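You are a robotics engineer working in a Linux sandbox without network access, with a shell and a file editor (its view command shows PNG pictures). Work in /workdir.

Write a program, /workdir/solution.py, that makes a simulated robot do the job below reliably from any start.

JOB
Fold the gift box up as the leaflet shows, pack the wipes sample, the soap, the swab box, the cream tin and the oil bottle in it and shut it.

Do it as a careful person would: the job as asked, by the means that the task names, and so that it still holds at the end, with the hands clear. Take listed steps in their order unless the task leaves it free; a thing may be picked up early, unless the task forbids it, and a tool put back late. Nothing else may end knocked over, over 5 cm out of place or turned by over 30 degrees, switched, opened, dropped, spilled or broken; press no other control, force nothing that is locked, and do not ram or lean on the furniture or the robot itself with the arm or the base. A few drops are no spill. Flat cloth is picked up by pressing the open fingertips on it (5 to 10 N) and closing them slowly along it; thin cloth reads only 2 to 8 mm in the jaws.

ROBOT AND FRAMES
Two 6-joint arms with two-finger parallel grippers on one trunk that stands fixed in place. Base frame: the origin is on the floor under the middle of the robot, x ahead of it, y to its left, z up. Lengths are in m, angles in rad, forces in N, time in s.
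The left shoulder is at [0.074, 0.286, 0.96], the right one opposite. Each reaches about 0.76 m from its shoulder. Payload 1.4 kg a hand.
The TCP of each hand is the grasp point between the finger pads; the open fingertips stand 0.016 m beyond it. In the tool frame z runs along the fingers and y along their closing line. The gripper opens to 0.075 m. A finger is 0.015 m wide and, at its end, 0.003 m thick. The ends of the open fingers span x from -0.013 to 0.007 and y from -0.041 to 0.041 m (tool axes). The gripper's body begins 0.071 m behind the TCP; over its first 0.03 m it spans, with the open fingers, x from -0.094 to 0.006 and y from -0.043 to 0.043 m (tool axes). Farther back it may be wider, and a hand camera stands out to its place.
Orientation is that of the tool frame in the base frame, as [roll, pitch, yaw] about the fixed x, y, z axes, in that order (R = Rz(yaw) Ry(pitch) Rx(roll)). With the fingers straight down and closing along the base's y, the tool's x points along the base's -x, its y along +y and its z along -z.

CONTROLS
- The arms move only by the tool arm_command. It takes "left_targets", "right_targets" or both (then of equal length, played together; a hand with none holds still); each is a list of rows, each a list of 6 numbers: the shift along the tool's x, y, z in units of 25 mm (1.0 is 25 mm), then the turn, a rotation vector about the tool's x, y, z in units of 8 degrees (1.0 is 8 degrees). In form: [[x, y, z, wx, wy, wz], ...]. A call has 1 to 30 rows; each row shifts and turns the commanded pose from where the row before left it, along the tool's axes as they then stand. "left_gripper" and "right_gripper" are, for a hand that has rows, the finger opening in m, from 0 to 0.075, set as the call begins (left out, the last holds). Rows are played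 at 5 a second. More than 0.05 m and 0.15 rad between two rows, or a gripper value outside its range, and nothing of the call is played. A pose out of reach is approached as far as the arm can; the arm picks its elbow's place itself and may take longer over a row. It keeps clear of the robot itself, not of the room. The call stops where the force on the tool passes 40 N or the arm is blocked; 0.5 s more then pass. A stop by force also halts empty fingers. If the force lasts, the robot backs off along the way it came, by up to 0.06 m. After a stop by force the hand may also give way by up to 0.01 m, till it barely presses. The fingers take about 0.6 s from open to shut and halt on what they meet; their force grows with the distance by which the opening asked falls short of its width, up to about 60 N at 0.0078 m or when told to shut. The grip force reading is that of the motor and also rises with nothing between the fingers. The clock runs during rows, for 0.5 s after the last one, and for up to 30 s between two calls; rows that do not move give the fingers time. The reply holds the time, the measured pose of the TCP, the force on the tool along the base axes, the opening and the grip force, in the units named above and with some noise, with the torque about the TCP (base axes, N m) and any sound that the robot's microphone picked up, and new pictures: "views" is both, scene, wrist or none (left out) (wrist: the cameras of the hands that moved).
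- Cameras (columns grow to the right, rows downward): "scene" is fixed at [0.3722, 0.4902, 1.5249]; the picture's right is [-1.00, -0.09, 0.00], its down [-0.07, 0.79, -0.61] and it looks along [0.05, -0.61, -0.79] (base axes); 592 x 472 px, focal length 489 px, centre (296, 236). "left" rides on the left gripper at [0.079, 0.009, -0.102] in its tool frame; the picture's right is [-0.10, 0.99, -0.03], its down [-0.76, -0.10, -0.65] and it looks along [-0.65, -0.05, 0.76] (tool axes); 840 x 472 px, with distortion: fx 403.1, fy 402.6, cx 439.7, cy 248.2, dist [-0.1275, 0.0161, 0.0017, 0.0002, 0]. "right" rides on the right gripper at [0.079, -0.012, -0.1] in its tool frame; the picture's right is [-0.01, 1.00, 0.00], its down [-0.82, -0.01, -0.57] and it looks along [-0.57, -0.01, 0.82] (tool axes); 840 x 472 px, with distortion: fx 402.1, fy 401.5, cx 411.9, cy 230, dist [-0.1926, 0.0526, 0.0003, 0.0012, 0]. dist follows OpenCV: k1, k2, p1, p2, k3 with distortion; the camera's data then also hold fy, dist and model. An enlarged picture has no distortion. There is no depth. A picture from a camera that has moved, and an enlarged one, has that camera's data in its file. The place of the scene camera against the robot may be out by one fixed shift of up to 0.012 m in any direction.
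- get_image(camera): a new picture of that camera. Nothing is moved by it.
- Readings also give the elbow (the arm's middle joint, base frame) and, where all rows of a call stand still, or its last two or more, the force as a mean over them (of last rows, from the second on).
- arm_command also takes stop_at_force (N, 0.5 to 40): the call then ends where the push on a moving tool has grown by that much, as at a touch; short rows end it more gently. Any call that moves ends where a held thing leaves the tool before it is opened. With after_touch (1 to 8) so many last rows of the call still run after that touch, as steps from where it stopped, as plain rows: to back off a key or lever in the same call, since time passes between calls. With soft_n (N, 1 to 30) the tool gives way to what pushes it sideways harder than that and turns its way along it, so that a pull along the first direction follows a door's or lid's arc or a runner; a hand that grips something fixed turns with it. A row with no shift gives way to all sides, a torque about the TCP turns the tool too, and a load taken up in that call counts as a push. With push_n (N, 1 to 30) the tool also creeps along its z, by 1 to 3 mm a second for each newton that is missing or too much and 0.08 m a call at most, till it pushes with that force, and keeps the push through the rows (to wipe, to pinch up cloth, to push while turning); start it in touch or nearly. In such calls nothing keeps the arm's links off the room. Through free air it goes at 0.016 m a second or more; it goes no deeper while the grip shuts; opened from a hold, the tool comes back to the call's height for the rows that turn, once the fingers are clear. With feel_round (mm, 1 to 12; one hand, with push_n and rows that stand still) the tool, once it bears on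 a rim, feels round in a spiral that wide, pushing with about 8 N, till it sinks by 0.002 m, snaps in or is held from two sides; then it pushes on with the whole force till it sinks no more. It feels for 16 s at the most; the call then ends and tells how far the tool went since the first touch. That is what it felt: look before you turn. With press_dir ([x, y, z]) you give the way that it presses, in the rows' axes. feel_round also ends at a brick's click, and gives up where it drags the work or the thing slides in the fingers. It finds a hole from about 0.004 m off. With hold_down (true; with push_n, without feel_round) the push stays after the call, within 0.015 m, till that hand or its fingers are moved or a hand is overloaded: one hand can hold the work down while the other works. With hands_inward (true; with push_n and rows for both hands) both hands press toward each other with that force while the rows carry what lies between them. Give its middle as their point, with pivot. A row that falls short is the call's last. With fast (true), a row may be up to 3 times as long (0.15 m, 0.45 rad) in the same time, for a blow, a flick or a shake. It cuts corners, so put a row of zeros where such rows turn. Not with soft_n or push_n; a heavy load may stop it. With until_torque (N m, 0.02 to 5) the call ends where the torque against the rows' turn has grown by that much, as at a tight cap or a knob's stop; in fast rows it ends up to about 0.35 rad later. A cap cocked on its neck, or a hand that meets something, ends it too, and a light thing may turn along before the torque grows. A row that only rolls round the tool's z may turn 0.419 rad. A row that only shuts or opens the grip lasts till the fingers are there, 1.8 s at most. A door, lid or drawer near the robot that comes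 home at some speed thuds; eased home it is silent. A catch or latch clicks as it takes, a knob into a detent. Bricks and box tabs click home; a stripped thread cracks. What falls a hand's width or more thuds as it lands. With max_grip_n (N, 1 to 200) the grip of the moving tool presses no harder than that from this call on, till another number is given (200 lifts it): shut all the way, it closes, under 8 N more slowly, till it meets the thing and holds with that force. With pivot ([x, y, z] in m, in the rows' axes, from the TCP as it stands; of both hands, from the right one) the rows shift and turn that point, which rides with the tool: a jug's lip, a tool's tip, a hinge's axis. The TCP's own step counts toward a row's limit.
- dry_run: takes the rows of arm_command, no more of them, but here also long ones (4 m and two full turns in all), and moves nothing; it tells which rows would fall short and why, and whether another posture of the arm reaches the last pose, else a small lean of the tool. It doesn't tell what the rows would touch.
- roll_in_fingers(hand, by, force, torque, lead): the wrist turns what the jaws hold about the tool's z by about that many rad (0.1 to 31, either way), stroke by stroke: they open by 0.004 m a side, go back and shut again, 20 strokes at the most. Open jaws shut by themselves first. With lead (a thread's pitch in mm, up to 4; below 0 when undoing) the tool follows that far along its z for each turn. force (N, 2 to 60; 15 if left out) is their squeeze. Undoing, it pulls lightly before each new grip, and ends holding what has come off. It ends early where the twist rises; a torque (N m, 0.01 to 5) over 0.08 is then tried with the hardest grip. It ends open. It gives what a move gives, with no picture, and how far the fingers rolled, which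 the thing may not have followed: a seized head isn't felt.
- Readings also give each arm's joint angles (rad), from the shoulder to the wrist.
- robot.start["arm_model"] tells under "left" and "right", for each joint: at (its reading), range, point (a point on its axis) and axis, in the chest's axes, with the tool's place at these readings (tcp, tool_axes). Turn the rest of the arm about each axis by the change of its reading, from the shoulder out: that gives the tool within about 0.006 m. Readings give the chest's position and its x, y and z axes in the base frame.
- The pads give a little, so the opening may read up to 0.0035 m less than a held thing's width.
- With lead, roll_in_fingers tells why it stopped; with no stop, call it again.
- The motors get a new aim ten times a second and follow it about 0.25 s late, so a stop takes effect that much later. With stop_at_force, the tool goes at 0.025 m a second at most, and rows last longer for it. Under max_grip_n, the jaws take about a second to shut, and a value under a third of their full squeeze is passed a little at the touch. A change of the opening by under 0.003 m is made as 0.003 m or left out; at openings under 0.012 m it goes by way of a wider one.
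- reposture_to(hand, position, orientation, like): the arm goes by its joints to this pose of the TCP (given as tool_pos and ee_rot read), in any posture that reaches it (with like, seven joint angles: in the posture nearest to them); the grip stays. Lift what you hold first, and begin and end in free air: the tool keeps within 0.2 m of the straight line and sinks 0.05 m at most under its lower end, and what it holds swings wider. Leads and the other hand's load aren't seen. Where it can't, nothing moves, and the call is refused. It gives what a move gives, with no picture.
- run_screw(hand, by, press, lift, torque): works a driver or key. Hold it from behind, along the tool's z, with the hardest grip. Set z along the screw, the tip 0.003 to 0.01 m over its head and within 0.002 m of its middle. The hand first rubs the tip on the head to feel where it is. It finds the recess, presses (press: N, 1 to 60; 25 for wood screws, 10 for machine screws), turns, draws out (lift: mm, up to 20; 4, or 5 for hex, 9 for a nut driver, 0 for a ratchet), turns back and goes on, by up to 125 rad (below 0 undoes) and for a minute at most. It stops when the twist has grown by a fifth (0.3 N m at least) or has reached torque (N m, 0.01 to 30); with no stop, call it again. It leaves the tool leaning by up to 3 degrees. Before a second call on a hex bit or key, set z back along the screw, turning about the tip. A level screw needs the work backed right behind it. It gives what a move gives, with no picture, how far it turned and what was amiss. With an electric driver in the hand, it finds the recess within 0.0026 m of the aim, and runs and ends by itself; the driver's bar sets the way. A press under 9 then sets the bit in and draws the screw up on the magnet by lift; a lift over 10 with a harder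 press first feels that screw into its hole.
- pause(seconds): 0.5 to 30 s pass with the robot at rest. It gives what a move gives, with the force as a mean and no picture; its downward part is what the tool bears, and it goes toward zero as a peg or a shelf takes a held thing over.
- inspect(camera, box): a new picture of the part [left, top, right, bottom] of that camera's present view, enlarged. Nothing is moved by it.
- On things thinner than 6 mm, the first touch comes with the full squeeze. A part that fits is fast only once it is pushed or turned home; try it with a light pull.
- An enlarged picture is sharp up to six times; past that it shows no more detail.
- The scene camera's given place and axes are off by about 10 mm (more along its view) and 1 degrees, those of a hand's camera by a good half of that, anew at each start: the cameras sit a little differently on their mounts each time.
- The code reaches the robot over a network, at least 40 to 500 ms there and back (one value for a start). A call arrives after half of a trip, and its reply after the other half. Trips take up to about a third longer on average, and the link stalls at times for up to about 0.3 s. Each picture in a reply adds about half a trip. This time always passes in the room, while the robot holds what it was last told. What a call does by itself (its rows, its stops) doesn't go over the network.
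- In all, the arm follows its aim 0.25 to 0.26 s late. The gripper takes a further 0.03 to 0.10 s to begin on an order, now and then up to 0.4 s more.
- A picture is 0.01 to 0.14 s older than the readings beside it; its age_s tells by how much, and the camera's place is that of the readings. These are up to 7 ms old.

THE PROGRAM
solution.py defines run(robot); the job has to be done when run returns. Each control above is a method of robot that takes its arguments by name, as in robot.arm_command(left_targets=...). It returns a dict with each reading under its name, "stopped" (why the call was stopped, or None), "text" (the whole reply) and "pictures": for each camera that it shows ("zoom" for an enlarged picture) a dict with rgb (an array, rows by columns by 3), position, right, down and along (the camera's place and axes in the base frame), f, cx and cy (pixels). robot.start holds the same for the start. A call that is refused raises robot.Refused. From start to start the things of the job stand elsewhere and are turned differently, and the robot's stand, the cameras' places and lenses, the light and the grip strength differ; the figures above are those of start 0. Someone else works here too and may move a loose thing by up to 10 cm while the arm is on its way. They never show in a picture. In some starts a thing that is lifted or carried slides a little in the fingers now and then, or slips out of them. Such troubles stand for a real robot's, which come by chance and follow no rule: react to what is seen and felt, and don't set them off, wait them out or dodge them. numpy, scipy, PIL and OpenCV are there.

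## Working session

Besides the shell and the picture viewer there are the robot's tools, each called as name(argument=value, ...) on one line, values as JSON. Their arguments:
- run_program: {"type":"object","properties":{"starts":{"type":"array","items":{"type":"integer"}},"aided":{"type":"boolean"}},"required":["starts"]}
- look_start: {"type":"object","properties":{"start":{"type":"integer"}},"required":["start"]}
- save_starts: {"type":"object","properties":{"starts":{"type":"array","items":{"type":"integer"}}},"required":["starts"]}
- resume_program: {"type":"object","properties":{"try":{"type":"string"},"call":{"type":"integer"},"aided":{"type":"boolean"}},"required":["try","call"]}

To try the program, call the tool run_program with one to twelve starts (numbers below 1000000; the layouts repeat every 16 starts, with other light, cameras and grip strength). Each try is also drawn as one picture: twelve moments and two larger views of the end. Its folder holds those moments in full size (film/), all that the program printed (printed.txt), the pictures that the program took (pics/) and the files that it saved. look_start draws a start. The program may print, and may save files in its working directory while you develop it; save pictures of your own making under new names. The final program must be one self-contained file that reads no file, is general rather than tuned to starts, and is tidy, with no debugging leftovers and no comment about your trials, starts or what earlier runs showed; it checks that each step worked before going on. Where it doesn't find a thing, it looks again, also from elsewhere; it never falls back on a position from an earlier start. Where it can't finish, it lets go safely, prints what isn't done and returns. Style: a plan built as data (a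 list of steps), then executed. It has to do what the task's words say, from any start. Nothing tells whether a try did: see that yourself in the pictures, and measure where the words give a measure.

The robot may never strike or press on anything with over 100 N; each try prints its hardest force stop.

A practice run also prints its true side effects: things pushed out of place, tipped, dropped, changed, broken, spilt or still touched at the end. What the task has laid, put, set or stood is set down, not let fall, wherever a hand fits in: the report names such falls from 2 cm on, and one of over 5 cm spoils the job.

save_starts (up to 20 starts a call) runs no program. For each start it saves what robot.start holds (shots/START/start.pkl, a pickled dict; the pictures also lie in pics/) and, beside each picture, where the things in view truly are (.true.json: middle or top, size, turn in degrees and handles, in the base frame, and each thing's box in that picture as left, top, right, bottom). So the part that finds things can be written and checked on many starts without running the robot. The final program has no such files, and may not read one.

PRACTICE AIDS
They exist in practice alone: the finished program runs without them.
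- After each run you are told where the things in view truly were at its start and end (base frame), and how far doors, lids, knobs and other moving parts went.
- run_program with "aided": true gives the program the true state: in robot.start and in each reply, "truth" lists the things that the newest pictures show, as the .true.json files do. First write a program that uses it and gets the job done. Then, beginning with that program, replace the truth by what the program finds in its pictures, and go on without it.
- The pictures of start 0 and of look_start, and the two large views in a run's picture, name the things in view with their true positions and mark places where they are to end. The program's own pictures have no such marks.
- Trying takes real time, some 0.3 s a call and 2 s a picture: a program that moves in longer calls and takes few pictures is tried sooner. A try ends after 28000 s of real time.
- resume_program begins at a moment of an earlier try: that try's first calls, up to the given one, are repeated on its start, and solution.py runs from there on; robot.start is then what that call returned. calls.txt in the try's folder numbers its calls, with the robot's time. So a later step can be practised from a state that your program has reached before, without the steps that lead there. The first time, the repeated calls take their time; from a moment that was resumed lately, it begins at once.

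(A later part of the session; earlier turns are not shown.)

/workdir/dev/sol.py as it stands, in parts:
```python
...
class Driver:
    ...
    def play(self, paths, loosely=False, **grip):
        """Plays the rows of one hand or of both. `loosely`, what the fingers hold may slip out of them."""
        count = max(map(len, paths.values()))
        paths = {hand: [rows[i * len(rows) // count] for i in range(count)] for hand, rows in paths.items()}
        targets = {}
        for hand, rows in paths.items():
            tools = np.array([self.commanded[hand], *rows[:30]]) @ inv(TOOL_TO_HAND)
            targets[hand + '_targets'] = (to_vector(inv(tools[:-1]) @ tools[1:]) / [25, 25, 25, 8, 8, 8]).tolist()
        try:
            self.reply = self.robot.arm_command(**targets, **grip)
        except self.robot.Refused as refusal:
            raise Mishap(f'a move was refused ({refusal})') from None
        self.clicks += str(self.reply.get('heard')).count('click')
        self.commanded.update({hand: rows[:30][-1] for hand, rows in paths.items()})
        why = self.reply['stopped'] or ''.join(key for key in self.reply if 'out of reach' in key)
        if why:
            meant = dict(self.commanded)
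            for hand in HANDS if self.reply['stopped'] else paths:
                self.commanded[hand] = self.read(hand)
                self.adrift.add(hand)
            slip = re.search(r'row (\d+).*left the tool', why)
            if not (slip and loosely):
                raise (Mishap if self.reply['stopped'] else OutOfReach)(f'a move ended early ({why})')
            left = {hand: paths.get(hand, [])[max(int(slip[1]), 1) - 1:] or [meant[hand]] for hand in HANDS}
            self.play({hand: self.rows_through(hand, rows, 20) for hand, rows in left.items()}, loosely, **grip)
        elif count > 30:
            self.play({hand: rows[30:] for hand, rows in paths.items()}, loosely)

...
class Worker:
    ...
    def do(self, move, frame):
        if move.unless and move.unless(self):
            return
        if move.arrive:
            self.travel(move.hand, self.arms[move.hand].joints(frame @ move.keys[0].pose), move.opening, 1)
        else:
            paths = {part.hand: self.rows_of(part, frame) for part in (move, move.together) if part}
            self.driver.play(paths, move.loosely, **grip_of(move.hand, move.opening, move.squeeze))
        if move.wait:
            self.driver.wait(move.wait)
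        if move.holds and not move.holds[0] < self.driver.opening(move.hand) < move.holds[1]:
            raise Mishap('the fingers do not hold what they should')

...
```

run_program(starts=[29,25,21,24,16,19,22,28], aided=true)

```text
start 29: the program ran to its end; ended at 2145 s after 690 calls; force stops 0; side effects: none; picture: runs/075_start29/film.png
truly, at the start (base frame, m): gift box middle [0.291, 0.201, 0.743], turned 73.0 degrees; wipes sample middle [0.411, -0.113, 0.753], turned -112.0 degrees; gift box inside top [0.289, 0.201, 0.745], turned 73.0 degrees; soap middle [0.268, -0.093, 0.752], turned -177.0 degrees; swab box middle [0.544, 0.1, 0.751], turned 82.0 degrees; cream tin middle [0.328, -0.17, 0.751], turned 130.0 degrees; oil bottle middle [0.565, -0.001, 0.751], turned -36.0 degrees; gift box left front ear middle [0.333, 0.037, 0.743], turned to -0.0 degrees (shut 90.0, open 0.0); gift box front wall middle [0.373, 0.175, 0.743], turned to -0.1 degrees (shut 90.0, open 0.0); gift box left side middle [0.248, 0.063, 0.743], turned to -0.0 degrees (shut 90.0, open 0.0); gift box wall top middle [0.398, 0.167, 0.743], turned to 0.0 degrees (shut 90.0, open 0.0); gift box inner wall middle [0.422, 0.16, 0.743], turned to 0.0 degrees (shut 90.0, open 0.0); gift box back wall middle [0.208, 0.227, 0.743], turned to -0.0 degrees (shut 90.0, open 0.0); gift box left back ear middle [0.166, 0.089, 0.743], turned to 0.0 degrees (shut 90.0, open 0.0); gift box right side middle [0.333, 0.339, 0.743], turned to -0.0 degrees (shut 90.0, open 0.0); gift box right front ear middle [0.419, 0.312, 0.743], turned to -0.0 degrees (shut 90.0, open 0.0)
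truly, at the end (base frame, m): gift box middle [0.353, 0.195, 0.743], turned -172.0 degrees; gift box inside top [0.353, 0.193, 0.745], turned -172.0 degrees; tub nozzle middle [0.246, 0.611, 0.755], turned -122.0 degrees; tub nozzle middle [0.322, 0.591, 0.755], turned -126.0 degrees; wipes roll middle [0.171, 0.735, 0.783], turned -44.0 degrees; wipes roll middle [0.34, 0.713, 0.783], turned -38.0 degrees; wipes roll middle [0.288, 0.753, 0.783], turned -81.0 degrees; gift box wall top middle [0.345, 0.255, 0.788], turned to 84.6 degrees (shut 90.0, open 0.0); tub nozzle middle [0.42, 0.648, 0.755], turned -46.0 degrees; gift box front wall middle [0.344, 0.258, 0.766], turned to 89.4 degrees (shut 90.0, open 0.0); gift box inner wall middle [0.345, 0.251, 0.767], turned to 94.5 degrees (shut 90.0, open 0.0); gift box lid flap middle [0.346, 0.247, 0.763], turned to 83.8 degrees (shut 90.0, open 0.0); gift box right side middle [0.232, 0.178, 0.766], turned to 89.8 degrees (shut 90.0, open 0.0); gift box right lid wing middle [0.24, 0.174, 0.768], turned to 96.9 degrees (shut 90.0, open 0.0); gift box lid middle [0.354, 0.188, 0.785], turned to 95.8 degrees (shut 90.0, open 0.0)
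truly, parts that move: gift box left front ear turns from 90 (shut) to 0 (open) degrees: -0 at the start, -0 to 154.9 on the way, 89.6 at the end; gift box front wall turns from 90 (shut) to 0 (open) degrees: -0.1 at the start, -3.9 to 93.3 on the way, 89.4 at the end; gift box left side turns from 90 (shut) to 0 (open) degrees: -0 at the start, -0.1 to 132.2 on the way, 89.8 at the end; gift box wall top turns from 90 (shut) to 0 (open) degrees: 0 at the start, 0 to 97.2 on the way, 84.6 at the end; gift box inner wall turns from 90 (shut) to 0 (open) degrees: 0 at the start, 0 to 109.4 on the way, 94.5 at the end; gift box back wall turns from 90 (shut) to 0 (open) degrees: -0 at the start, -0.4 to 90.7 on the way, 87.4 at the end; gift box left back ear turns from 90 (shut) to 0 (open) degrees: 0 at the start, -1.4 to 152.8 on the way, 89.4 at the end; gift box right side turns from 90 (shut) to 0 (open) degrees: -0 at the start, -0 to 131.9 on the way, 89.8 at the end

start 25: the program ran to its end; ended at 1964 s after 645 calls; force stops 0; side effects: none; picture: runs/075_start25/film.png
truly, at the start (base frame, m): gift box middle [0.368, 0.164, 0.742], turned 117.0 degrees; wipes sample middle [0.61, 0.037, 0.751], turned 104.0 degrees; gift box inside top [0.366, 0.163, 0.743], turned 117.0 degrees; soap middle [0.432, -0.242, 0.75], turned -51.0 degrees; swab box middle [0.569, -0.029, 0.749], turned 135.0 degrees; cream tin middle [0.324, -0.07, 0.749], turned -153.0 degrees; oil bottle middle [0.469, -0.065, 0.749], turned 121.0 degrees; gift box left lid wing middle [0.276, -0.033, 0.742], turned to 0.0 degrees (shut 90.0, open 0.0); gift box back wall middle [0.29, 0.125, 0.742], turned to -0.0 degrees (shut 90.0, open 0.0); gift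 box left back ear middle [0.356, -0.003, 0.742], turned to 0.0 degrees (shut 90.0, open 0.0); gift box lid middle [0.218, 0.088, 0.742], turned to 0.1 degrees (shut 90.0, open 0.0); gift box left side middle [0.433, 0.035, 0.742], turned to -0.0 degrees (shut 90.0, open 0.0); gift box front wall middle [0.445, 0.203, 0.742], turned to -0.1 degrees (shut 90.0, open 0.0); gift box right back ear middle [0.226, 0.253, 0.742], turned to 0.0 degrees (shut 90.0, open 0.0); gift box lid flap middle [0.149, 0.053, 0.742], turned to -0.0 degrees (shut 90.0, open 0.0); gift box right side middle [0.303, 0.292, 0.742], turned to -0.0 degrees (shut 90.0, open 0.0)
truly, at the end (base frame, m): gift box inside top [0.352, 0.043, 0.743], turned -14.0 degrees; wipes roll middle [0.165, 0.55, 0.782], turned -78.0 degrees; wipes roll middle [0.114, 0.512, 0.782], turned -5.0 degrees; tub nozzle middle [0.186, 0.465, 0.753], turned -54.0 degrees; tub nozzle middle [0.287, 0.551, 0.753], turned -60.0 degrees; wipes roll middle [-0.011, 0.499, 0.782], turned -69.0 degrees; tub nozzle middle [0.118, 0.37, 0.753], turned -53.0 degrees
truly, parts that move: gift box left lid wing turns from 90 (shut) to 0 (open) degrees: 0 at the start, 0 to 154.9 on the way, 91.9 at the end; gift box back wall turns from 90 (shut) to 0 (open) degrees: -0 at the start, -5.4 to 90.7 on the way, 87.5 at the end; gift box left back ear turns from 90 (shut) to 0 (open) degrees: 0 at the start, 0 to 155.7 on the way, 89.6 at the end; gift box lid turns from 90 (shut) to 0 (open) degrees: 0.1 at the start, -0.5 to 95.7 on the way, 95.7 at the end; gift box left side turns from 90 (shut) to 0 (open) degrees: -0 at the start, -0.1 to 132.2 on the way, 89.3 at the end; gift box front wall turns from 90 (shut) to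 0 (open) degrees: -0.1 at the start, -2.8 to 92.7 on the way, 89.4 at the end; gift box right back ear turns from 90 (shut) to 0 (open) degrees: 0 at the start, -0.1 to 156 on the way, 89.6 at the end; gift box lid flap turns from 90 (shut) to 0 (open) degrees: -0 at the start, -0.1 to 119.3 on the way, 83.9 at the end

start 21: the program ran to its end; ended at 1550 s after 474 calls; force stops 1, the hardest at 76 N; side effects: none; picture: runs/075_start21/film.png
truly, at the start (base frame, m): gift box middle [0.394, 0.336, 0.738], turned -9.0 degrees; wipes sample middle [0.413, -0.049, 0.747], turned -55.0 degrees; gift box inside top [0.394, 0.337, 0.739], turned -9.0 degrees; soap middle [0.509, -0.054, 0.746], turned -83.0 degrees; swab box middle [0.396, 0.087, 0.745], turned 14.0 degrees; cream tin middle [0.468, -0.131, 0.745], turned 13.0 degrees; oil bottle middle [0.253, -0.049, 0.745], turned 116.0 degrees; gift box wall top middle [0.376, 0.225, 0.738], turned to 0.0 degrees (shut 90.0, open 0.0); gift box inner wall middle [0.372, 0.2, 0.738], turned to 0.0 degrees (shut 90.0, open 0.0); gift box front wall middle [0.38, 0.25, 0.738], turned to -0.1 degrees (shut 90.0, open 0.0); gift box left front ear middle [0.237, 0.27, 0.738], turned to -0.0 degrees (shut 90.0, open 0.0); gift box left side middle [0.251, 0.358, 0.738], turned to -0.0 degrees (shut 90.0, open 0.0); gift box right front ear middle [0.522, 0.225, 0.738], turned to -0.0 degrees (shut 90.0, open 0.0); gift box back wall middle [0.407, 0.421, 0.738], turned to -0.0 degrees (shut 90.0, open 0.0); gift box left back ear middle [0.265, 0.443, 0.738], turned to 0.0 degrees (shut 90.0, open 0.0); gift box right side middle [0.536, 0.313, 0.738], turned to -0.0 degrees (shut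 90.0, open 0.0)
truly, at the end (base frame, m): gift box middle [0.309, 0.283, 0.738], turned 19.0 degrees; gift box inside top [0.308, 0.285, 0.739], turned 19.0 degrees; soap middle [0.509, -0.054, 0.746], turned -83.0 degrees; gift box lid flap middle [0.229, 0.515, 0.738], turned to 0.1 degrees (shut 90.0, open 0.0); gift box lid middle [0.254, 0.442, 0.738], turned to 0.0 degrees (shut 90.0, open 0.0); tub nozzle middle [0.28, 0.604, 0.749], turned -126.0 degrees; gift box left lid wing middle [0.127, 0.401, 0.738], turned to 0.7 degrees (shut 90.0, open 0.0); gift box left back ear middle [0.194, 0.306, 0.765], turned to 94.6 degrees (shut 90.0, open 0.0); gift box back wall middle [0.281, 0.365, 0.738], turned to -0.0 degrees (shut 90.0, open 0.0); gift box right lid wing middle [0.38, 0.488, 0.738], turned to 0.7 degrees (shut 90.0, open 0.0); gift box right back ear middle [0.384, 0.374, 0.765], turned to 89.0 degrees (shut 90.0, open 0.0); gift box left side middle [0.189, 0.242, 0.76], turned to 78.4 degrees (shut 90.0, open 0.0); wipes roll middle [0.331, 0.765, 0.778], turned -58.0 degrees; tub nozzle middle [0.425, 0.661, 0.749], turned -33.0 degrees; gift box right side middle [0.428, 0.324, 0.76], turned to 78.5 degrees (shut 90.0, open 0.0); gift box left front ear middle [0.236, 0.193, 0.765], turned to 88.4 degrees (shut 90.0, open 0.0)
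truly, parts that move: gift box wall top turns from 90 (shut) to 0 (open) degrees: 0 at the start, 0 to 19.7 on the way, 10.5 at the end; gift box inner wall turns from 90 (shut) to 0 (open) degrees: 0 at the start, 0 to 85.1 on the way, 58.3 at the end; gift box front wall turns from 90 (shut) to 0 (open) degrees: -0.1 at the start, -2.8 to 93.1 on the way, 43.3 at the end; gift box left front ear turns from 90 (shut) to 0 (open) degrees: -0 at the start, -1.8 to 149.6 on the way, 88.4 at the end; gift box left side turns from 90 (shut) to 0 (open) degrees: -0 at the start, -0.1 to 131.6 on the way, 78.4 at the end; gift box right front ear turns from 90 (shut) to 0 (open) degrees: -0 at the start, -0 to 151.4 on the way, 88.7 at the end; gift box back wall turns from 90 (shut) to 0 (open) degrees: -0 at the start, -3.2 to 0.5 on the way, -0 at the end; gift box left back ear turns from 90 (shut) to 0 (open) degrees: 0 at the start, 0 to 158.7 on the way, 94.6 at the end

start 24: the program ran to its end; ended at 1822 s after 604 calls; force stops 6, the hardest at 109 N; side effects: none; picture: runs/075_start24/film.png
truly, at the start (base frame, m): gift box middle [0.485, 0.191, 0.748], turned 108.0 degrees; wipes sample middle [0.638, -0.014, 0.757], turned 174.0 degrees; gift box inside top [0.484, 0.19, 0.749], turned 108.0 degrees; soap middle [0.504, -0.229, 0.756], turned 45.0 degrees; swab box middle [0.553, -0.115, 0.755], turned 104.0 degrees; cream tin middle [0.461, -0.123, 0.755], turned -162.0 degrees; oil bottle middle [0.354, -0.14, 0.755], turned 111.0 degrees; gift box lid middle [0.325, 0.139, 0.748], turned to 0.1 degrees (shut 90.0, open 0.0); gift box lid flap middle [0.252, 0.116, 0.748], turned to -0.0 degrees (shut 90.0, open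 0.0); gift box back wall middle [0.403, 0.164, 0.748], turned to -0.0 degrees (shut 90.0, open 0.0); gift box left lid wing middle [0.363, 0.011, 0.748], turned to 0.0 degrees (shut 90.0, open 0.0); gift box right lid wing middle [0.282, 0.266, 0.748], turned to 0.0 degrees (shut 90.0, open 0.0); gift box left back ear middle [0.447, 0.027, 0.748], turned to 0.0 degrees (shut 90.0, open 0.0); gift box right back ear middle [0.359, 0.301, 0.748], turned to 0.0 degrees (shut 90.0, open 0.0); gift box left side middle [0.529, 0.053, 0.748], turned to -0.0 degrees (shut 90.0, open 0.0); gift box right side middle [0.441, 0.328, 0.748], turned to -0.0 degrees (shut 90.0, open 0.0)
truly, at the end (base frame, m): gift box middle [0.373, 0.141, 0.748], turned -1.0 degrees; wipes sample middle [0.638, -0.014, 0.757], turned 174.0 degrees; gift box inside top [0.373, 0.143, 0.749], turned -1.0 degrees; soap middle [0.504, -0.229, 0.756], turned 45.0 degrees; swab box middle [0.553, -0.115, 0.755], turned 104.0 degrees; cream tin middle [0.461, -0.123, 0.755], turned -162.0 degrees; oil bottle middle [0.354, -0.14, 0.755], turned 111.0 degrees; gift box left lid wing middle [0.243, 0.315, 0.748], turned to 0.5 degrees (shut 90.0, open 0.0); gift box lid flap middle [0.378, 0.386, 0.748], turned to 0.2 degrees (shut 90.0, open 0.0); gift box lid middle [0.376, 0.309, 0.748], turned to 0.0 degrees (shut 90.0, open 0.0); gift box left back ear middle [0.273, 0.202, 0.775], turned to 93.4 degrees (shut 90.0, open 0.0); gift box back wall middle [0.375, 0.228, 0.748], turned to -0.0 degrees (shut 90.0, open 0.0); gift box left side middle [0.247, 0.144, 0.77], turned to 78.8 degrees (shut 90.0, open 0.0)
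truly, parts that move: gift box lid turns from 90 (shut) to 0 (open) degrees: 0.1 at the start, -0.8 to 0.3 on the way, 0 at the end; gift box lid flap turns from 90 (shut) to 0 (open) degrees: -0 at the start, -0 to 0.2 on the way, 0.2 at the end; gift box back wall turns from 90 (shut) to 0 (open) degrees: -0 at the start, -1.3 to 1.1 on the way, -0 at the end; gift box left lid wing turns from 90 (shut) to 0 (open) degrees: 0 at the start, 0 to 0.6 on the way, 0.5 at the end; gift box right lid wing turns from 90 (shut) to 0 (open) degrees: 0 at the start, 0 to 0.7 on the way, 0.6 at the end; gift box left back ear turns from 90 (shut) to 0 (open) degrees: 0 at the start, -0.7 to 157.1 on the way, 93.4 at the end; gift box right back ear turns from 90 (shut) to 0 (open) degrees: 0 at the start, -0.7 to 157.7 on the way, 93 at the end; gift box left side turns from 90 (shut) to 0 (open) degrees: -0 at the start, -0 to 132.2 on the way, 78.8 at the end

start 16: the program ran to its end; ended at 1602 s after 526 calls; force stops 0; side effects: none; picture: runs/075_start16/film.png
truly, at the start (base frame, m): gift box middle [0.414, 0.071, 0.74], turned -87.0 degrees; wipes sample middle [0.337, -0.27, 0.749], turned 70.0 degrees; gift box inside top [0.416, 0.071, 0.741], turned -87.0 degrees; soap middle [0.511, -0.357, 0.748], turned 128.0 degrees; swab box middle [0.572, -0.136, 0.747], turned 70.0 degrees; cream tin middle [0.36, -0.189, 0.747], turned 3.0 degrees; oil bottle middle [0.437, -0.3, 0.747], turned 75.0 degrees; gift box inner wall middle [0.276, 0.064, 0.74], turned to 0.0 degrees (shut 90.0, open 0.0); gift box wall top middle [0.301, 0.065, 0.74], turned to 0.0 degrees (shut 90.0, open 0.0); gift box front wall middle [0.327, 0.067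, 0.74], turned to -0.1 degrees (shut 90.0, open 0.0); gift box right front ear middle [0.332, -0.077, 0.74], turned to -0.0 degrees (shut 90.0, open 0.0); gift box left front ear middle [0.318, 0.21, 0.74], turned to -0.0 degrees (shut 90.0, open 0.0); gift box right side middle [0.421, -0.073, 0.74], turned to -0.0 degrees (shut 90.0, open 0.0); gift box left side middle [0.407, 0.215, 0.74], turned to -0.0 degrees (shut 90.0, open 0.0); gift box back wall middle [0.501, 0.075, 0.74], turned to -0.0 degrees (shut 90.0, open 0.0); gift box right back ear middle [0.507, -0.069, 0.74], turned to 0.0 degrees (shut 90.0, open 0.0)
truly, at the end (base frame, m): gift box middle [0.477, 0.094, 0.74], turned -27.0 degrees; wipes sample middle [0.337, -0.27, 0.749], turned 70.0 degrees; gift box inside top [0.478, 0.095, 0.741], turned -27.0 degrees; soap middle [0.511, -0.357, 0.748], turned 128.0 degrees; swab box middle [0.569, -0.303, 0.747], turned -78.0 degrees; cream tin middle [0.36, -0.189, 0.747], turned 3.0 degrees; oil bottle middle [0.437, -0.3, 0.747], turned 75.0 degrees; tub nozzle middle [0.424, 0.392, 0.751], turned -145.0 degrees; tub nozzle middle [0.512, 0.46, 0.751], turned -113.0 degrees; gift box left lid wing middle [0.437, 0.307, 0.74], turned to 0.8 degrees (shut 90.0, open 0.0)
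truly, parts that move: gift box inner wall turns from 90 (shut) to 0 (open) degrees: 0 at the start, -1.4 to 13.2 on the way, 1.4 at the end; gift box wall top turns from 90 (shut) to 0 (open) degrees: 0 at the start, 0 to 116.4 on the way, 67.8 at the end; gift box front wall turns from 90 (shut) to 0 (open) degrees: -0.1 at the start, -0.1 to 94.7 on the way, 36.1 at the end; gift box right front ear turns from 90 (shut) to 0 (open) degrees: -0 at the start, -1.1 to 153.6 on the way, 91.5 at the end; gift box left front ear turns from 90 (shut) to 0 (open) degrees: -0 at the start, -0.6 to 152 on the way, 90.6 at the end; gift box right side turns from 90 (shut) to 0 (open) degrees: -0 at the start, -0.5 to 128.1 on the way, 76 at the end; gift box left side turns from 90 (shut) to 0 (open) degrees: -0 at the start, -0.1 to 132.5 on the way, 79 at the end; gift box back wall turns from 90 (shut) to 0 (open) degrees: -0 at the start, -4.2 to 0.5 on the way, -0.4 at the end

start 19: the program ran to its end; ended at 1863 s after 584 calls; force stops 1, the hardest at 40 N; side effects: none; picture: runs/075_start19/film.png
truly, at the start (base frame, m): gift box middle [0.291, 0.141, 0.739], turned -73.0 degrees; wipes sample middle [0.474, -0.17, 0.749], turned 150.0 degrees; gift box inside top [0.293, 0.142, 0.741], turned -73.0 degrees; soap middle [0.458, -0.061, 0.748], turned -16.0 degrees; swab box middle [0.32, -0.143, 0.747], turned 86.0 degrees; cream tin middle [0.258, -0.06, 0.748], turned 62.0 degrees; oil bottle middle [0.362, -0.076, 0.747], turned -20.0 degrees; gift box back wall middle [0.374, 0.166, 0.739], turned to -0.0 degrees (shut 90.0, open 0.0); gift box front wall middle [0.208, 0.116, 0.739], turned to -0.0 degrees (shut 90.0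, open 0.0); gift box right side middle [0.333, 0.003, 0.739], turned to -0.0 degrees (shut 90.0, open 0.0); gift box wall top middle [0.183, 0.109, 0.739], turned to -0.0 degrees (shut 90.0, open 0.0); gift box right back ear middle [0.415, 0.028, 0.739], turned to 0.0 degrees (shut 90.0, open 0.0); gift box right front ear middle [0.247, -0.023, 0.739], turned to -0.0 degrees (shut 90.0, open 0.0); gift box inner wall middle [0.159, 0.101, 0.739], turned to -0.0 degrees (shut 90.0, open 0.0); gift box lid middle [0.452, 0.19, 0.739], turned to -0.0 degrees (shut 90.0, open 0.0); gift box left side middle [0.25, 0.279, 0.739], turned to 0.0 degrees (shut 90.0, open 0.0)
truly, at the end (base frame, m): gift box middle [0.436, 0.045, 0.753], turned -28.0 degrees; wipes sample middle [0.474, -0.17, 0.749], turned 150.0 degrees; gift box inside top [0.437, 0.047, 0.754], turned -28.0 degrees; soap middle [0.461, -0.062, 0.748], turned -20.0 degrees; swab box middle [0.32, -0.143, 0.747], turned 86.0 degrees; cream tin middle [0.382, -0.196, 0.747], turned 113.0 degrees; oil bottle middle [0.362, -0.076, 0.747], turned -20.0 degrees; wipes roll middle [0.177, 0.649, 0.779], turned -25.0 degrees; tub nozzle middle [0.156, 0.498, 0.751], turned -119.0 degrees; tub nozzle middle [0.253, 0.533, 0.751], turned -97.0 degrees; wipes roll middle [0.285, 0.692, 0.779], turned -44.0 degrees; tub nozzle middle [0.368, 0.628, 0.751], turned -60.0 degrees; wipes roll middle [0.387, 0.722, 0.779], turned -67.0 degrees; gift box left lid wing middle [0.399, 0.259, 0.741], turned to 1.2 degrees (shut 90.0, open 0.0)
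truly, parts that move: gift box back wall turns from 90 (shut) to 0 (open) degrees: -0 at the start, -4.6 to 8 on the way, 1.6 at the end; gift box front wall turns from 90 (shut) to 0 (open) degrees: -0 at the start, -0 to 94.3 on the way, 53.6 at the end; gift box right side turns from 90 (shut) to 0 (open) degrees: -0 at the start, -0.1 to 132.3 on the way, 79.1 at the end; gift box wall top turns from 90 (shut) to 0 (open) degrees: -0 at the start, -0 to 81 on the way, 38 at the end; gift box right back ear turns from 90 (shut) to 0 (open) degrees: 0 at the start, 0 to 157.3 on the way, 94.3 at the end; gift box right front ear turns from 90 (shut) to 0 (open) degrees: -0 at the start, -0.8 to 157.3 on the way, 84.6 at the end; gift box inner wall turns from 90 (shut) to 0 (open) degrees: -0 at the start, -0 to 123.6 on the way, 69.4 at the end; gift box lid turns from 90 (shut) to 0 (open) degrees: -0 at the start, -0.4 to 4.1 on the way, 1.4 at the end

start 22: the program ran to its end; ended at 2283 s after 754 calls; force stops 0; side effects: none; picture: runs/075_start22/film.png
truly, at the start (base frame, m): gift box middle [0.374, 0.277, 0.745], turned -118.0 degrees; wipes sample middle [0.588, -0.012, 0.754], turned -67.0 degrees; gift box inside top [0.376, 0.276, 0.746], turned -118.0 degrees; soap middle [0.496, -0.166, 0.753], turned 112.0 degrees; swab box middle [0.416, -0.08, 0.752], turned 53.0 degrees; cream tin middle [0.345, -0.12, 0.752], turned 113.0 degrees; oil bottle middle [0.597, -0.119, 0.752], turned 11.0 degrees; gift box right side middle [0.307, 0.15, 0.745], turned to -0.0 degrees (shut 90.0, open 0.0); gift box right back ear middle [0.383, 0.11, 0.745], turned to 0.0 degrees (shut 90.0, open 0.0); gift box right front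 ear middle [0.228, 0.191, 0.745], turned to -0.0 degrees (shut 90.0, open 0.0); gift box right lid wing middle [0.463, 0.079, 0.745], turned to 0.0 degrees (shut 90.0, open 0.0); gift box back wall middle [0.451, 0.237, 0.745], turned to -0.0 degrees (shut 90.0, open 0.0); gift box front wall middle [0.298, 0.318, 0.745], turned to -0.1 degrees (shut 90.0, open 0.0); gift box wall top middle [0.275, 0.33, 0.745], turned to 0.0 degrees (shut 90.0, open 0.0); gift box inner wall middle [0.253, 0.342, 0.745], turned to 0.0 degrees (shut 90.0, open 0.0); gift box lid middle [0.523, 0.198, 0.745], turned to 0.1 degrees (shut 90.0, open 0.0)
truly, at the end (base frame, m): gift box middle [0.367, 0.171, 0.744], turned -151.0 degrees; gift box inside top [0.368, 0.169, 0.746], turned -151.0 degrees; tub nozzle middle [0.281, 0.515, 0.756], turned -109.0 degrees; wipes roll middle [0.375, 0.691, 0.784], turned -88.0 degrees; tub nozzle middle [0.418, 0.509, 0.756], turned -125.0 degrees; wipes roll middle [0.458, 0.663, 0.784], turned -145.0 degrees; tub nozzle middle [0.483, 0.544, 0.756], turned -136.0 degrees; gift box wall top middle [0.338, 0.224, 0.79], turned to 79.2 degrees (shut 90.0, open 0.0); gift box front wall middle [0.336, 0.227, 0.767], turned to 89.5 degrees (shut 90.0, open 0.0); gift box inner wall middle [0.34, 0.221, 0.769], turned to 99.7 degrees (shut 90.0, open 0.0); gift box lid flap middle [0.342, 0.217, 0.765], turned to 83.8 degrees (shut 90.0, open 0.0); gift box right front ear middle [0.257, 0.18, 0.767], turned to 89.6 degrees (shut 90.0, open 0.0); gift box lid middle [0.371, 0.165, 0.786], turned to 95.8 degrees (shut 90.0, open 0.0)
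truly, parts that move: gift box right side turns from 90 (shut) to 0 (open) degrees: -0 at the start, -0 to 132.1 on the way, 89.8 at the end; gift box right back ear turns from 90 (shut) to 0 (open) degrees: 0 at the start, 0 to 158.6 on the way, 89.4 at the end; gift box right front ear turns from 90 (shut) to 0 (open) degrees: -0 at the start, -2 to 153.5 on the way, 89.6 at the end; gift box right lid wing turns from 90 (shut) to 0 (open) degrees: 0 at the start, 0 to 159.3 on the way, 93.6 at the end; gift box back wall turns from 90 (shut) to 0 (open) degrees: -0 at the start, -4 to 90.7 on the way, 87.4 at the end; gift box front wall turns from 90 (shut) to 0 (open) degrees: -0.1 at the start, -0.1 to 92.9 on the way, 89.5 at the end; gift box wall top turns from 90 (shut) to 0 (open) degrees: 0 at the start, 0 to 90.9 on the way, 79.2 at the end; gift box inner wall turns from 90 (shut) to 0 (open) degrees: 0 at the start, 0 to 110.4 on the way, 99.7 at the end

start 28: the program ran to its end; ended at 1633 s after 519 calls; force stops 1, the hardest at 80 N; side effects: tt nozzle1 was pushed out of place; picture: runs/075_start28/film.png
truly, at the start (base frame, m): gift box middle [0.418, 0.302, 0.747], turned -73.0 degrees; wipes sample middle [0.454, -0.078, 0.757], turned 75.0 degrees; gift box inside top [0.42, 0.302, 0.749], turned -73.0 degrees; soap middle [0.464, 0.017, 0.756], turned 16.0 degrees; swab box middle [0.276, -0.136, 0.755], turned -108.0 degrees; cream tin middle [0.353, -0.214, 0.755], turned -71.0 degrees; oil bottle middle [0.36, 0.036, 0.755], turned 110.0 degrees; gift box wall top middle [0.31, 0.268, 0.747], turned to 0.0 degrees (shut 90.0, open 0.0); gift box inner wall middle [0.286, 0.26, 0.747], turned to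 0.0 degrees (shut 90.0, open 0.0); gift box front wall middle [0.335, 0.276, 0.747], turned to -0.1 degrees (shut 90.0, open 0.0); gift box right front ear middle [0.376, 0.138, 0.747], turned to -0.0 degrees (shut 90.0, open 0.0); gift box right side middle [0.461, 0.164, 0.747], turned to -0.0 degrees (shut 90.0, open 0.0); gift box left front ear middle [0.29, 0.412, 0.747], turned to -0.0 degrees (shut 90.0, open 0.0); gift box back wall middle [0.501, 0.328, 0.747], turned to -0.0 degrees (shut 90.0, open 0.0); gift box left side middle [0.375, 0.439, 0.747], turned to -0.0 degrees (shut 90.0, open 0.0); gift box right back ear middle [0.543, 0.19, 0.747], turned to 0.0 degrees (shut 90.0, open 0.0)
truly, at the end (base frame, m): gift box middle [0.39, 0.146, 0.747], turned 18.0 degrees; wipes sample middle [0.454, -0.078, 0.757], turned 75.0 degrees; gift box inside top [0.389, 0.147, 0.749], turned 18.0 degrees; soap middle [0.464, 0.017, 0.756], turned 16.0 degrees; oil bottle middle [0.232, 0.476, 0.755], turned -179.0 degrees; tub nozzle middle [0.233, 0.561, 0.759], turned -141.0 degrees; wipes roll middle [0.299, 0.63, 0.787], turned -97.0 degrees; tub nozzle middle [0.34, 0.546, 0.759], turned -109.0 degrees; gift box lid flap middle [0.315, 0.38, 0.748], turned to 0.2 degrees (shut 90.0, open 0.0); wipes roll middle [0.377, 0.708, 0.787], turned -92.0 degrees; gift box left lid wing middle [0.21, 0.268, 0.748], turned to 0.7 degrees (shut 90.0, open 0.0); gift box lid middle [0.339, 0.306, 0.748], turned to -0.3 degrees (shut 90.0, open 0.0); wipes roll middle [0.449, 0.718, 0.787], turned -130.0 degrees; tub nozzle middle [0.49, 0.632, 0.759], turned -62.0 degrees; gift box right lid wing middle [0.465, 0.349, 0.748], turned to 0.7 degrees (shut 90.0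, open 0.0); gift box back wall middle [0.363, 0.228, 0.747], turned to 0.4 degrees (shut 90.0, open 0.0)
truly, parts that move: gift box wall top turns from 90 (shut) to 0 (open) degrees: 0 at the start, 0 to 88.6 on the way, 50.9 at the end; gift box inner wall turns from 90 (shut) to 0 (open) degrees: 0 at the start, 0 to 94 on the way, 48.5 at the end; gift box front wall turns from 90 (shut) to 0 (open) degrees: -0.1 at the start, -0.1 to 92.9 on the way, 52.3 at the end; gift box right front ear turns from 90 (shut) to 0 (open) degrees: -0 at the start, -1.6 to 151.9 on the way, 90.9 at the end; gift box right side turns from 90 (shut) to 0 (open) degrees: -0 at the start, -0.1 to 132 on the way, 78.9 at the end; gift box left front ear turns from 90 (shut) to 0 (open) degrees: -0 at the start, -0.9 to 151.6 on the way, 90.8 at the end; gift box back wall turns from 90 (shut) to 0 (open) degrees: -0 at the start, -5.9 to 11 on the way, 0.4 at the end; gift box left side turns from 90 (shut) to 0 (open) degrees: -0 at the start, -0.1 to 132.6 on the way, 79.3 at the end
```

```bash
cd /workdir; for s in 21 24 16 19 28; do echo "== $s"; grep "^[ST]" runs/075_start$s/out.txt | cut -c1-130 | awk '/fw start/{f=1} f||/^T|FAILED/' | sed 's/the fingers do not hold what they should/HOLD/; s/a move ended early//'; done; for s in 29 25 22; do echo "== $s"; grep "^[ST]" runs/075_start$s/out.txt | grep "^T\|FAILED\| fw \|S end" | cut -c1-130; done
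```

```text
== 21
S 294-318 fw start [386,318,9] fw=23
S 318-331 fw push [386,317,9] fw=43
S 331-345 fw bend [386,323,8] fw=40 wt=46
T   trouble:  (stopped in row 10 (right hand): the force on the tool passed its limit at 76 N (the readings are 
S 345-380 fw tuck [322,190,18] fw=54 wt=3 iw=65 lfe=87 FAILED
T   trouble: HOLD
S 380-391 fw bend [318,209,19] fw=48 FAILED
T   trouble: HOLD
S 391-402 fw bend [318,223,19] fw=45 FAILED
T   trouble: HOLD
S 402-417 fw bend [315,237,18] wt=6 iw=62 FAILED
T   trouble: HOLD
S 417-428 fw bend [311,247,18]  FAILED
T   trouble: HOLD
S 428-439 fw bend [310,255,19]  FAILED
T   trouble: HOLD
S 439-450 fw bend [304,267,19]  FAILED
T   trouble: HOLD
S 450-461 fw bend [300,277,19]  FAILED
T   trouble: HOLD
S 461-472 fw bend [300,287,19]  FAILED
T lost the step does not work
S end ['front wall'] clock 1549.9 real 1617 cpu 205 MB 301
== 24
S 286-309 fw start [438,159,29] fw=23
S 309-321 fw push [436,160,29] fw=41
S 321-346 fw bend [436,162,-10] wt=50
S 346-402 fw tuck [407,116,-1] fw=50 wt=74 iw=36 FAILED
T   trouble: HOLD
S 402-433 fw tuck [406,126,0] fw=54 wt=30 iw=82 ls=82 lfe=87 rs=83 rfe=84 FAILED
S 433-446 fw bend [418,195,-10] fw=38 wt=39
T   trouble:  (stopped in row 6 (right hand): the force on the tool passed its limit at 109 N (the readings are 
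S 446-481 fw tuck [383,137,0] iw=77 ls=80 lfe=83 FAILED
T   trouble:  (stopped in row 8 (right hand): the force on the tool passed its limit at 42 N (the readings are f
S 481-504 fw tuck [384,138,-1] fw=55 wt=42 iw=70 ls=83 lfe=88 rs=83 FAILED
T   trouble:  (stopped in row 5 (right hand): the force on the tool passed its limit at 50 N (the readings are f
S 504-532 fw tuck [382,148,0] wt=39 iw=74 rs=89 FAILED
T   trouble: HOLD
S 532-554 fw tuck [381,144,-1] fw=41 ls=79 lfe=90 rs=81 rfe=90 FAILED
T   trouble:  (stopped in row 8 (right hand): the force on the tool passed its limit at 40 N (the readings are f
S 554-580 fw tuck [382,145,-1] fw=54 iw=70 ls=82 lfe=82 rfe=80 FAILED
T   trouble:  (stopped in row 9 (right hand): the force on the tool passed its limit at 101 N (the readings are 
S 580-602 fw tuck [382,139,-1] fw=38 iw=80 lfe=92 rs=80 rfe=92 FAILED
T lost the step does not work
S end ['front wall'] clock 1821.7 real 2053 cpu 255 MB 308
== 16
S 267-279 fw start [472,101,-45] fw=22
S 279-291 fw push [472,100,-45] fw=39
S 291-304 fw bend [472,108,-44] wt=52
T   trouble: HOLD
S 304-353 fw tuck [512,99,-52] fw=54 wt=49 rfe=92 FAILED
T   trouble:  (left hand out of reach, approached as far as the arm can)
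S 353-365 fw tuck [509,94,-51] fw=46 FAILED
T   trouble: HOLD
S 365-405 fw tuck [453,33,-31] fw=42 wt=52 FAILED
T   trouble: HOLD
S 405-435 fw tuck [452,34,-31] wt=37 lbe=96 rs=78 FAILED
T   trouble: HOLD
S 435-461 fw tuck [450,35,-30] lfe=98 rfe=97 FAILED
T   trouble: HOLD
S 461-487 fw tuck [450,36,-31] fw=37 wt=35 lfe=91 rs=77 rfe=91 FAILED
T   trouble: HOLD
S 487-498 fw bend [484,80,-28] fw=42 FAILED
S 498-515 fw bend [483,87,-28] fw=37 wt=68
T   trouble: HOLD
S 515-524 fw tuck [484,88,-28]  FAILED
T lost the step does not work
S end ['front wall'] clock 1601.6 real 1758 cpu 235 MB 298
== 19
S 269-282 fw start [426,169,-4] fw=22 ls=80
S 282-294 fw push [426,169,-4] fw=44
S 294-307 fw bend [425,172,-5] fw=41 wt=51
T   trouble: HOLD
S 307-342 fw tuck [389,149,5] fw=53 wt=88 iw=8 FAILED
T   trouble:  (stopped in row 8 (right hand): the held thing left the tool; the commanded pose is now the measur
S 342-373 fw tuck [397,138,25] iw=15 FAILED
T   trouble:  (stopped in row 2 (left hand): the force on the tool passed its limit at 40 N (the readings are fr
S 373-400 fw tuck [387,114,26] wt=34 iw=75 lfe=86 rfe=88 FAILED
T   trouble: HOLD
S 400-411 fw bend [385,115,25] fw=47
T   trouble:  (stopped in row 14 (right hand): the held thing left the tool; the commanded pose is now the measu
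S 411-446 fw tuck [406,104,50] fw=53 wt=47 iw=61 FAILED
S 446-491 fw tuck [394,118,31] wt=44 iw=69 FAILED
S 491-530 fw tuck [447,48,-28] fw=60 wt=71 iw=15 rs=70 rfe=74 rbe=91 rw=5 FAILED
T   trouble: the box has been moved
S 530-566 fw tuck [448,46,-28] rs=74 rfe=79 FAILED
T lost the box does not lie on the table as it should
S end ['front wall'] clock 1862.5 real 2235 cpu 366 MB 324
== 28
T   trouble:  (stopped in row 4 (left hand): the held thing left the tool; the commanded pose is now the measure
S 69-82 rs lever [401,273,-67]  FAILED
T   trouble:  (stopped in row 4 (left hand): the held thing left the tool; the commanded pose is now the measure
S 151-164 ls lever [382,283,-67]  FAILED
S 300-313 fw start [426,278,-8] fw=23
S 313-325 fw push [425,278,-7] fw=46
S 325-338 fw bend [421,290,-7] fw=38 wt=54
T   trouble: HOLD
S 338-379 fw tuck [382,148,18] fw=58 wt=10 iw=86 lfe=89 FAILED
T   trouble: HOLD
S 379-398 fw bend [381,149,18]  FAILED
T   trouble: HOLD
S 398-410 fw bend [383,149,18]  FAILED
T   trouble: HOLD
S 410-421 fw bend [382,151,18]  FAILED
T   trouble: HOLD
S 421-442 fw bend [382,152,18]  FAILED
T   trouble: HOLD
S 442-452 fw bend [384,151,18]  FAILED
T   trouble: HOLD
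S 452-494 fw bend [381,151,18]  FAILED
T   trouble: HOLD
S 494-505 fw bend [382,150,19]  FAILED
T   trouble: HOLD
S 505-517 fw bend [382,150,18]  FAILED
T lost the step does not work
S end ['front wall'] clock 1632.7 real 1759 cpu 293 MB 318
== 29
S 278-302 fw start [361,233,-26] fw=25
S 302-315 fw push [361,233,-26] fw=46
S 315-328 fw bend [363,237,-26] wt=44
S 328-377 fw tuck [338,162,13] fw=89 wt=91 iw=88 ls=90 lfe=89 rs=89 rfe=89
T   trouble: the wipes sample is not where it should be
S 514-524 wipes sample pack [348,369,-172]  FAILED
T   trouble: the cream tin has been moved
S 585-594 cream tin pack [348,378,-170]  FAILED
T   trouble: the oil bottle has been moved
S 608-632 oil bottle pack [387,380,-151]  FAILED
S end [] clock 2145.0 real 2350 cpu 239 MB 300
== 25
S 305-330 fw start [401,144,9] fw=23
S 330-355 fw push [399,146,9] fw=43 rs=83
S 355-380 fw bend [364,129,-10] wt=52 rs=80
S 380-418 fw tuck [366,132,-10] fw=89 wt=92 iw=87 ls=89 lfe=90 rs=89 rfe=89
S end [] clock 1964.4 real 2179 cpu 232 MB 303
== 22
S 275-288 fw start [436,276,-167] fw=23
S 288-324 fw push [317,176,154] fw=44 lfe=90
S 324-337 fw bend [315,175,154] wt=44
S 337-397 fw tuck [357,215,173] fw=89 wt=93 iw=87 ls=91 rs=89
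T   trouble: the wipes sample is not where it should be
S 553-562 wipes sample pack [370,257,181]  FAILED
T   trouble: the wipes sample has been moved
S 562-599 wipes sample pack [309,315,-149]  FAILED
T   trouble: the cream tin has been moved
S 668-677 cream tin pack [306,176,-132]  FAILED
S end [] clock 2282.8 real 2555 cpu 296 MB 345
```

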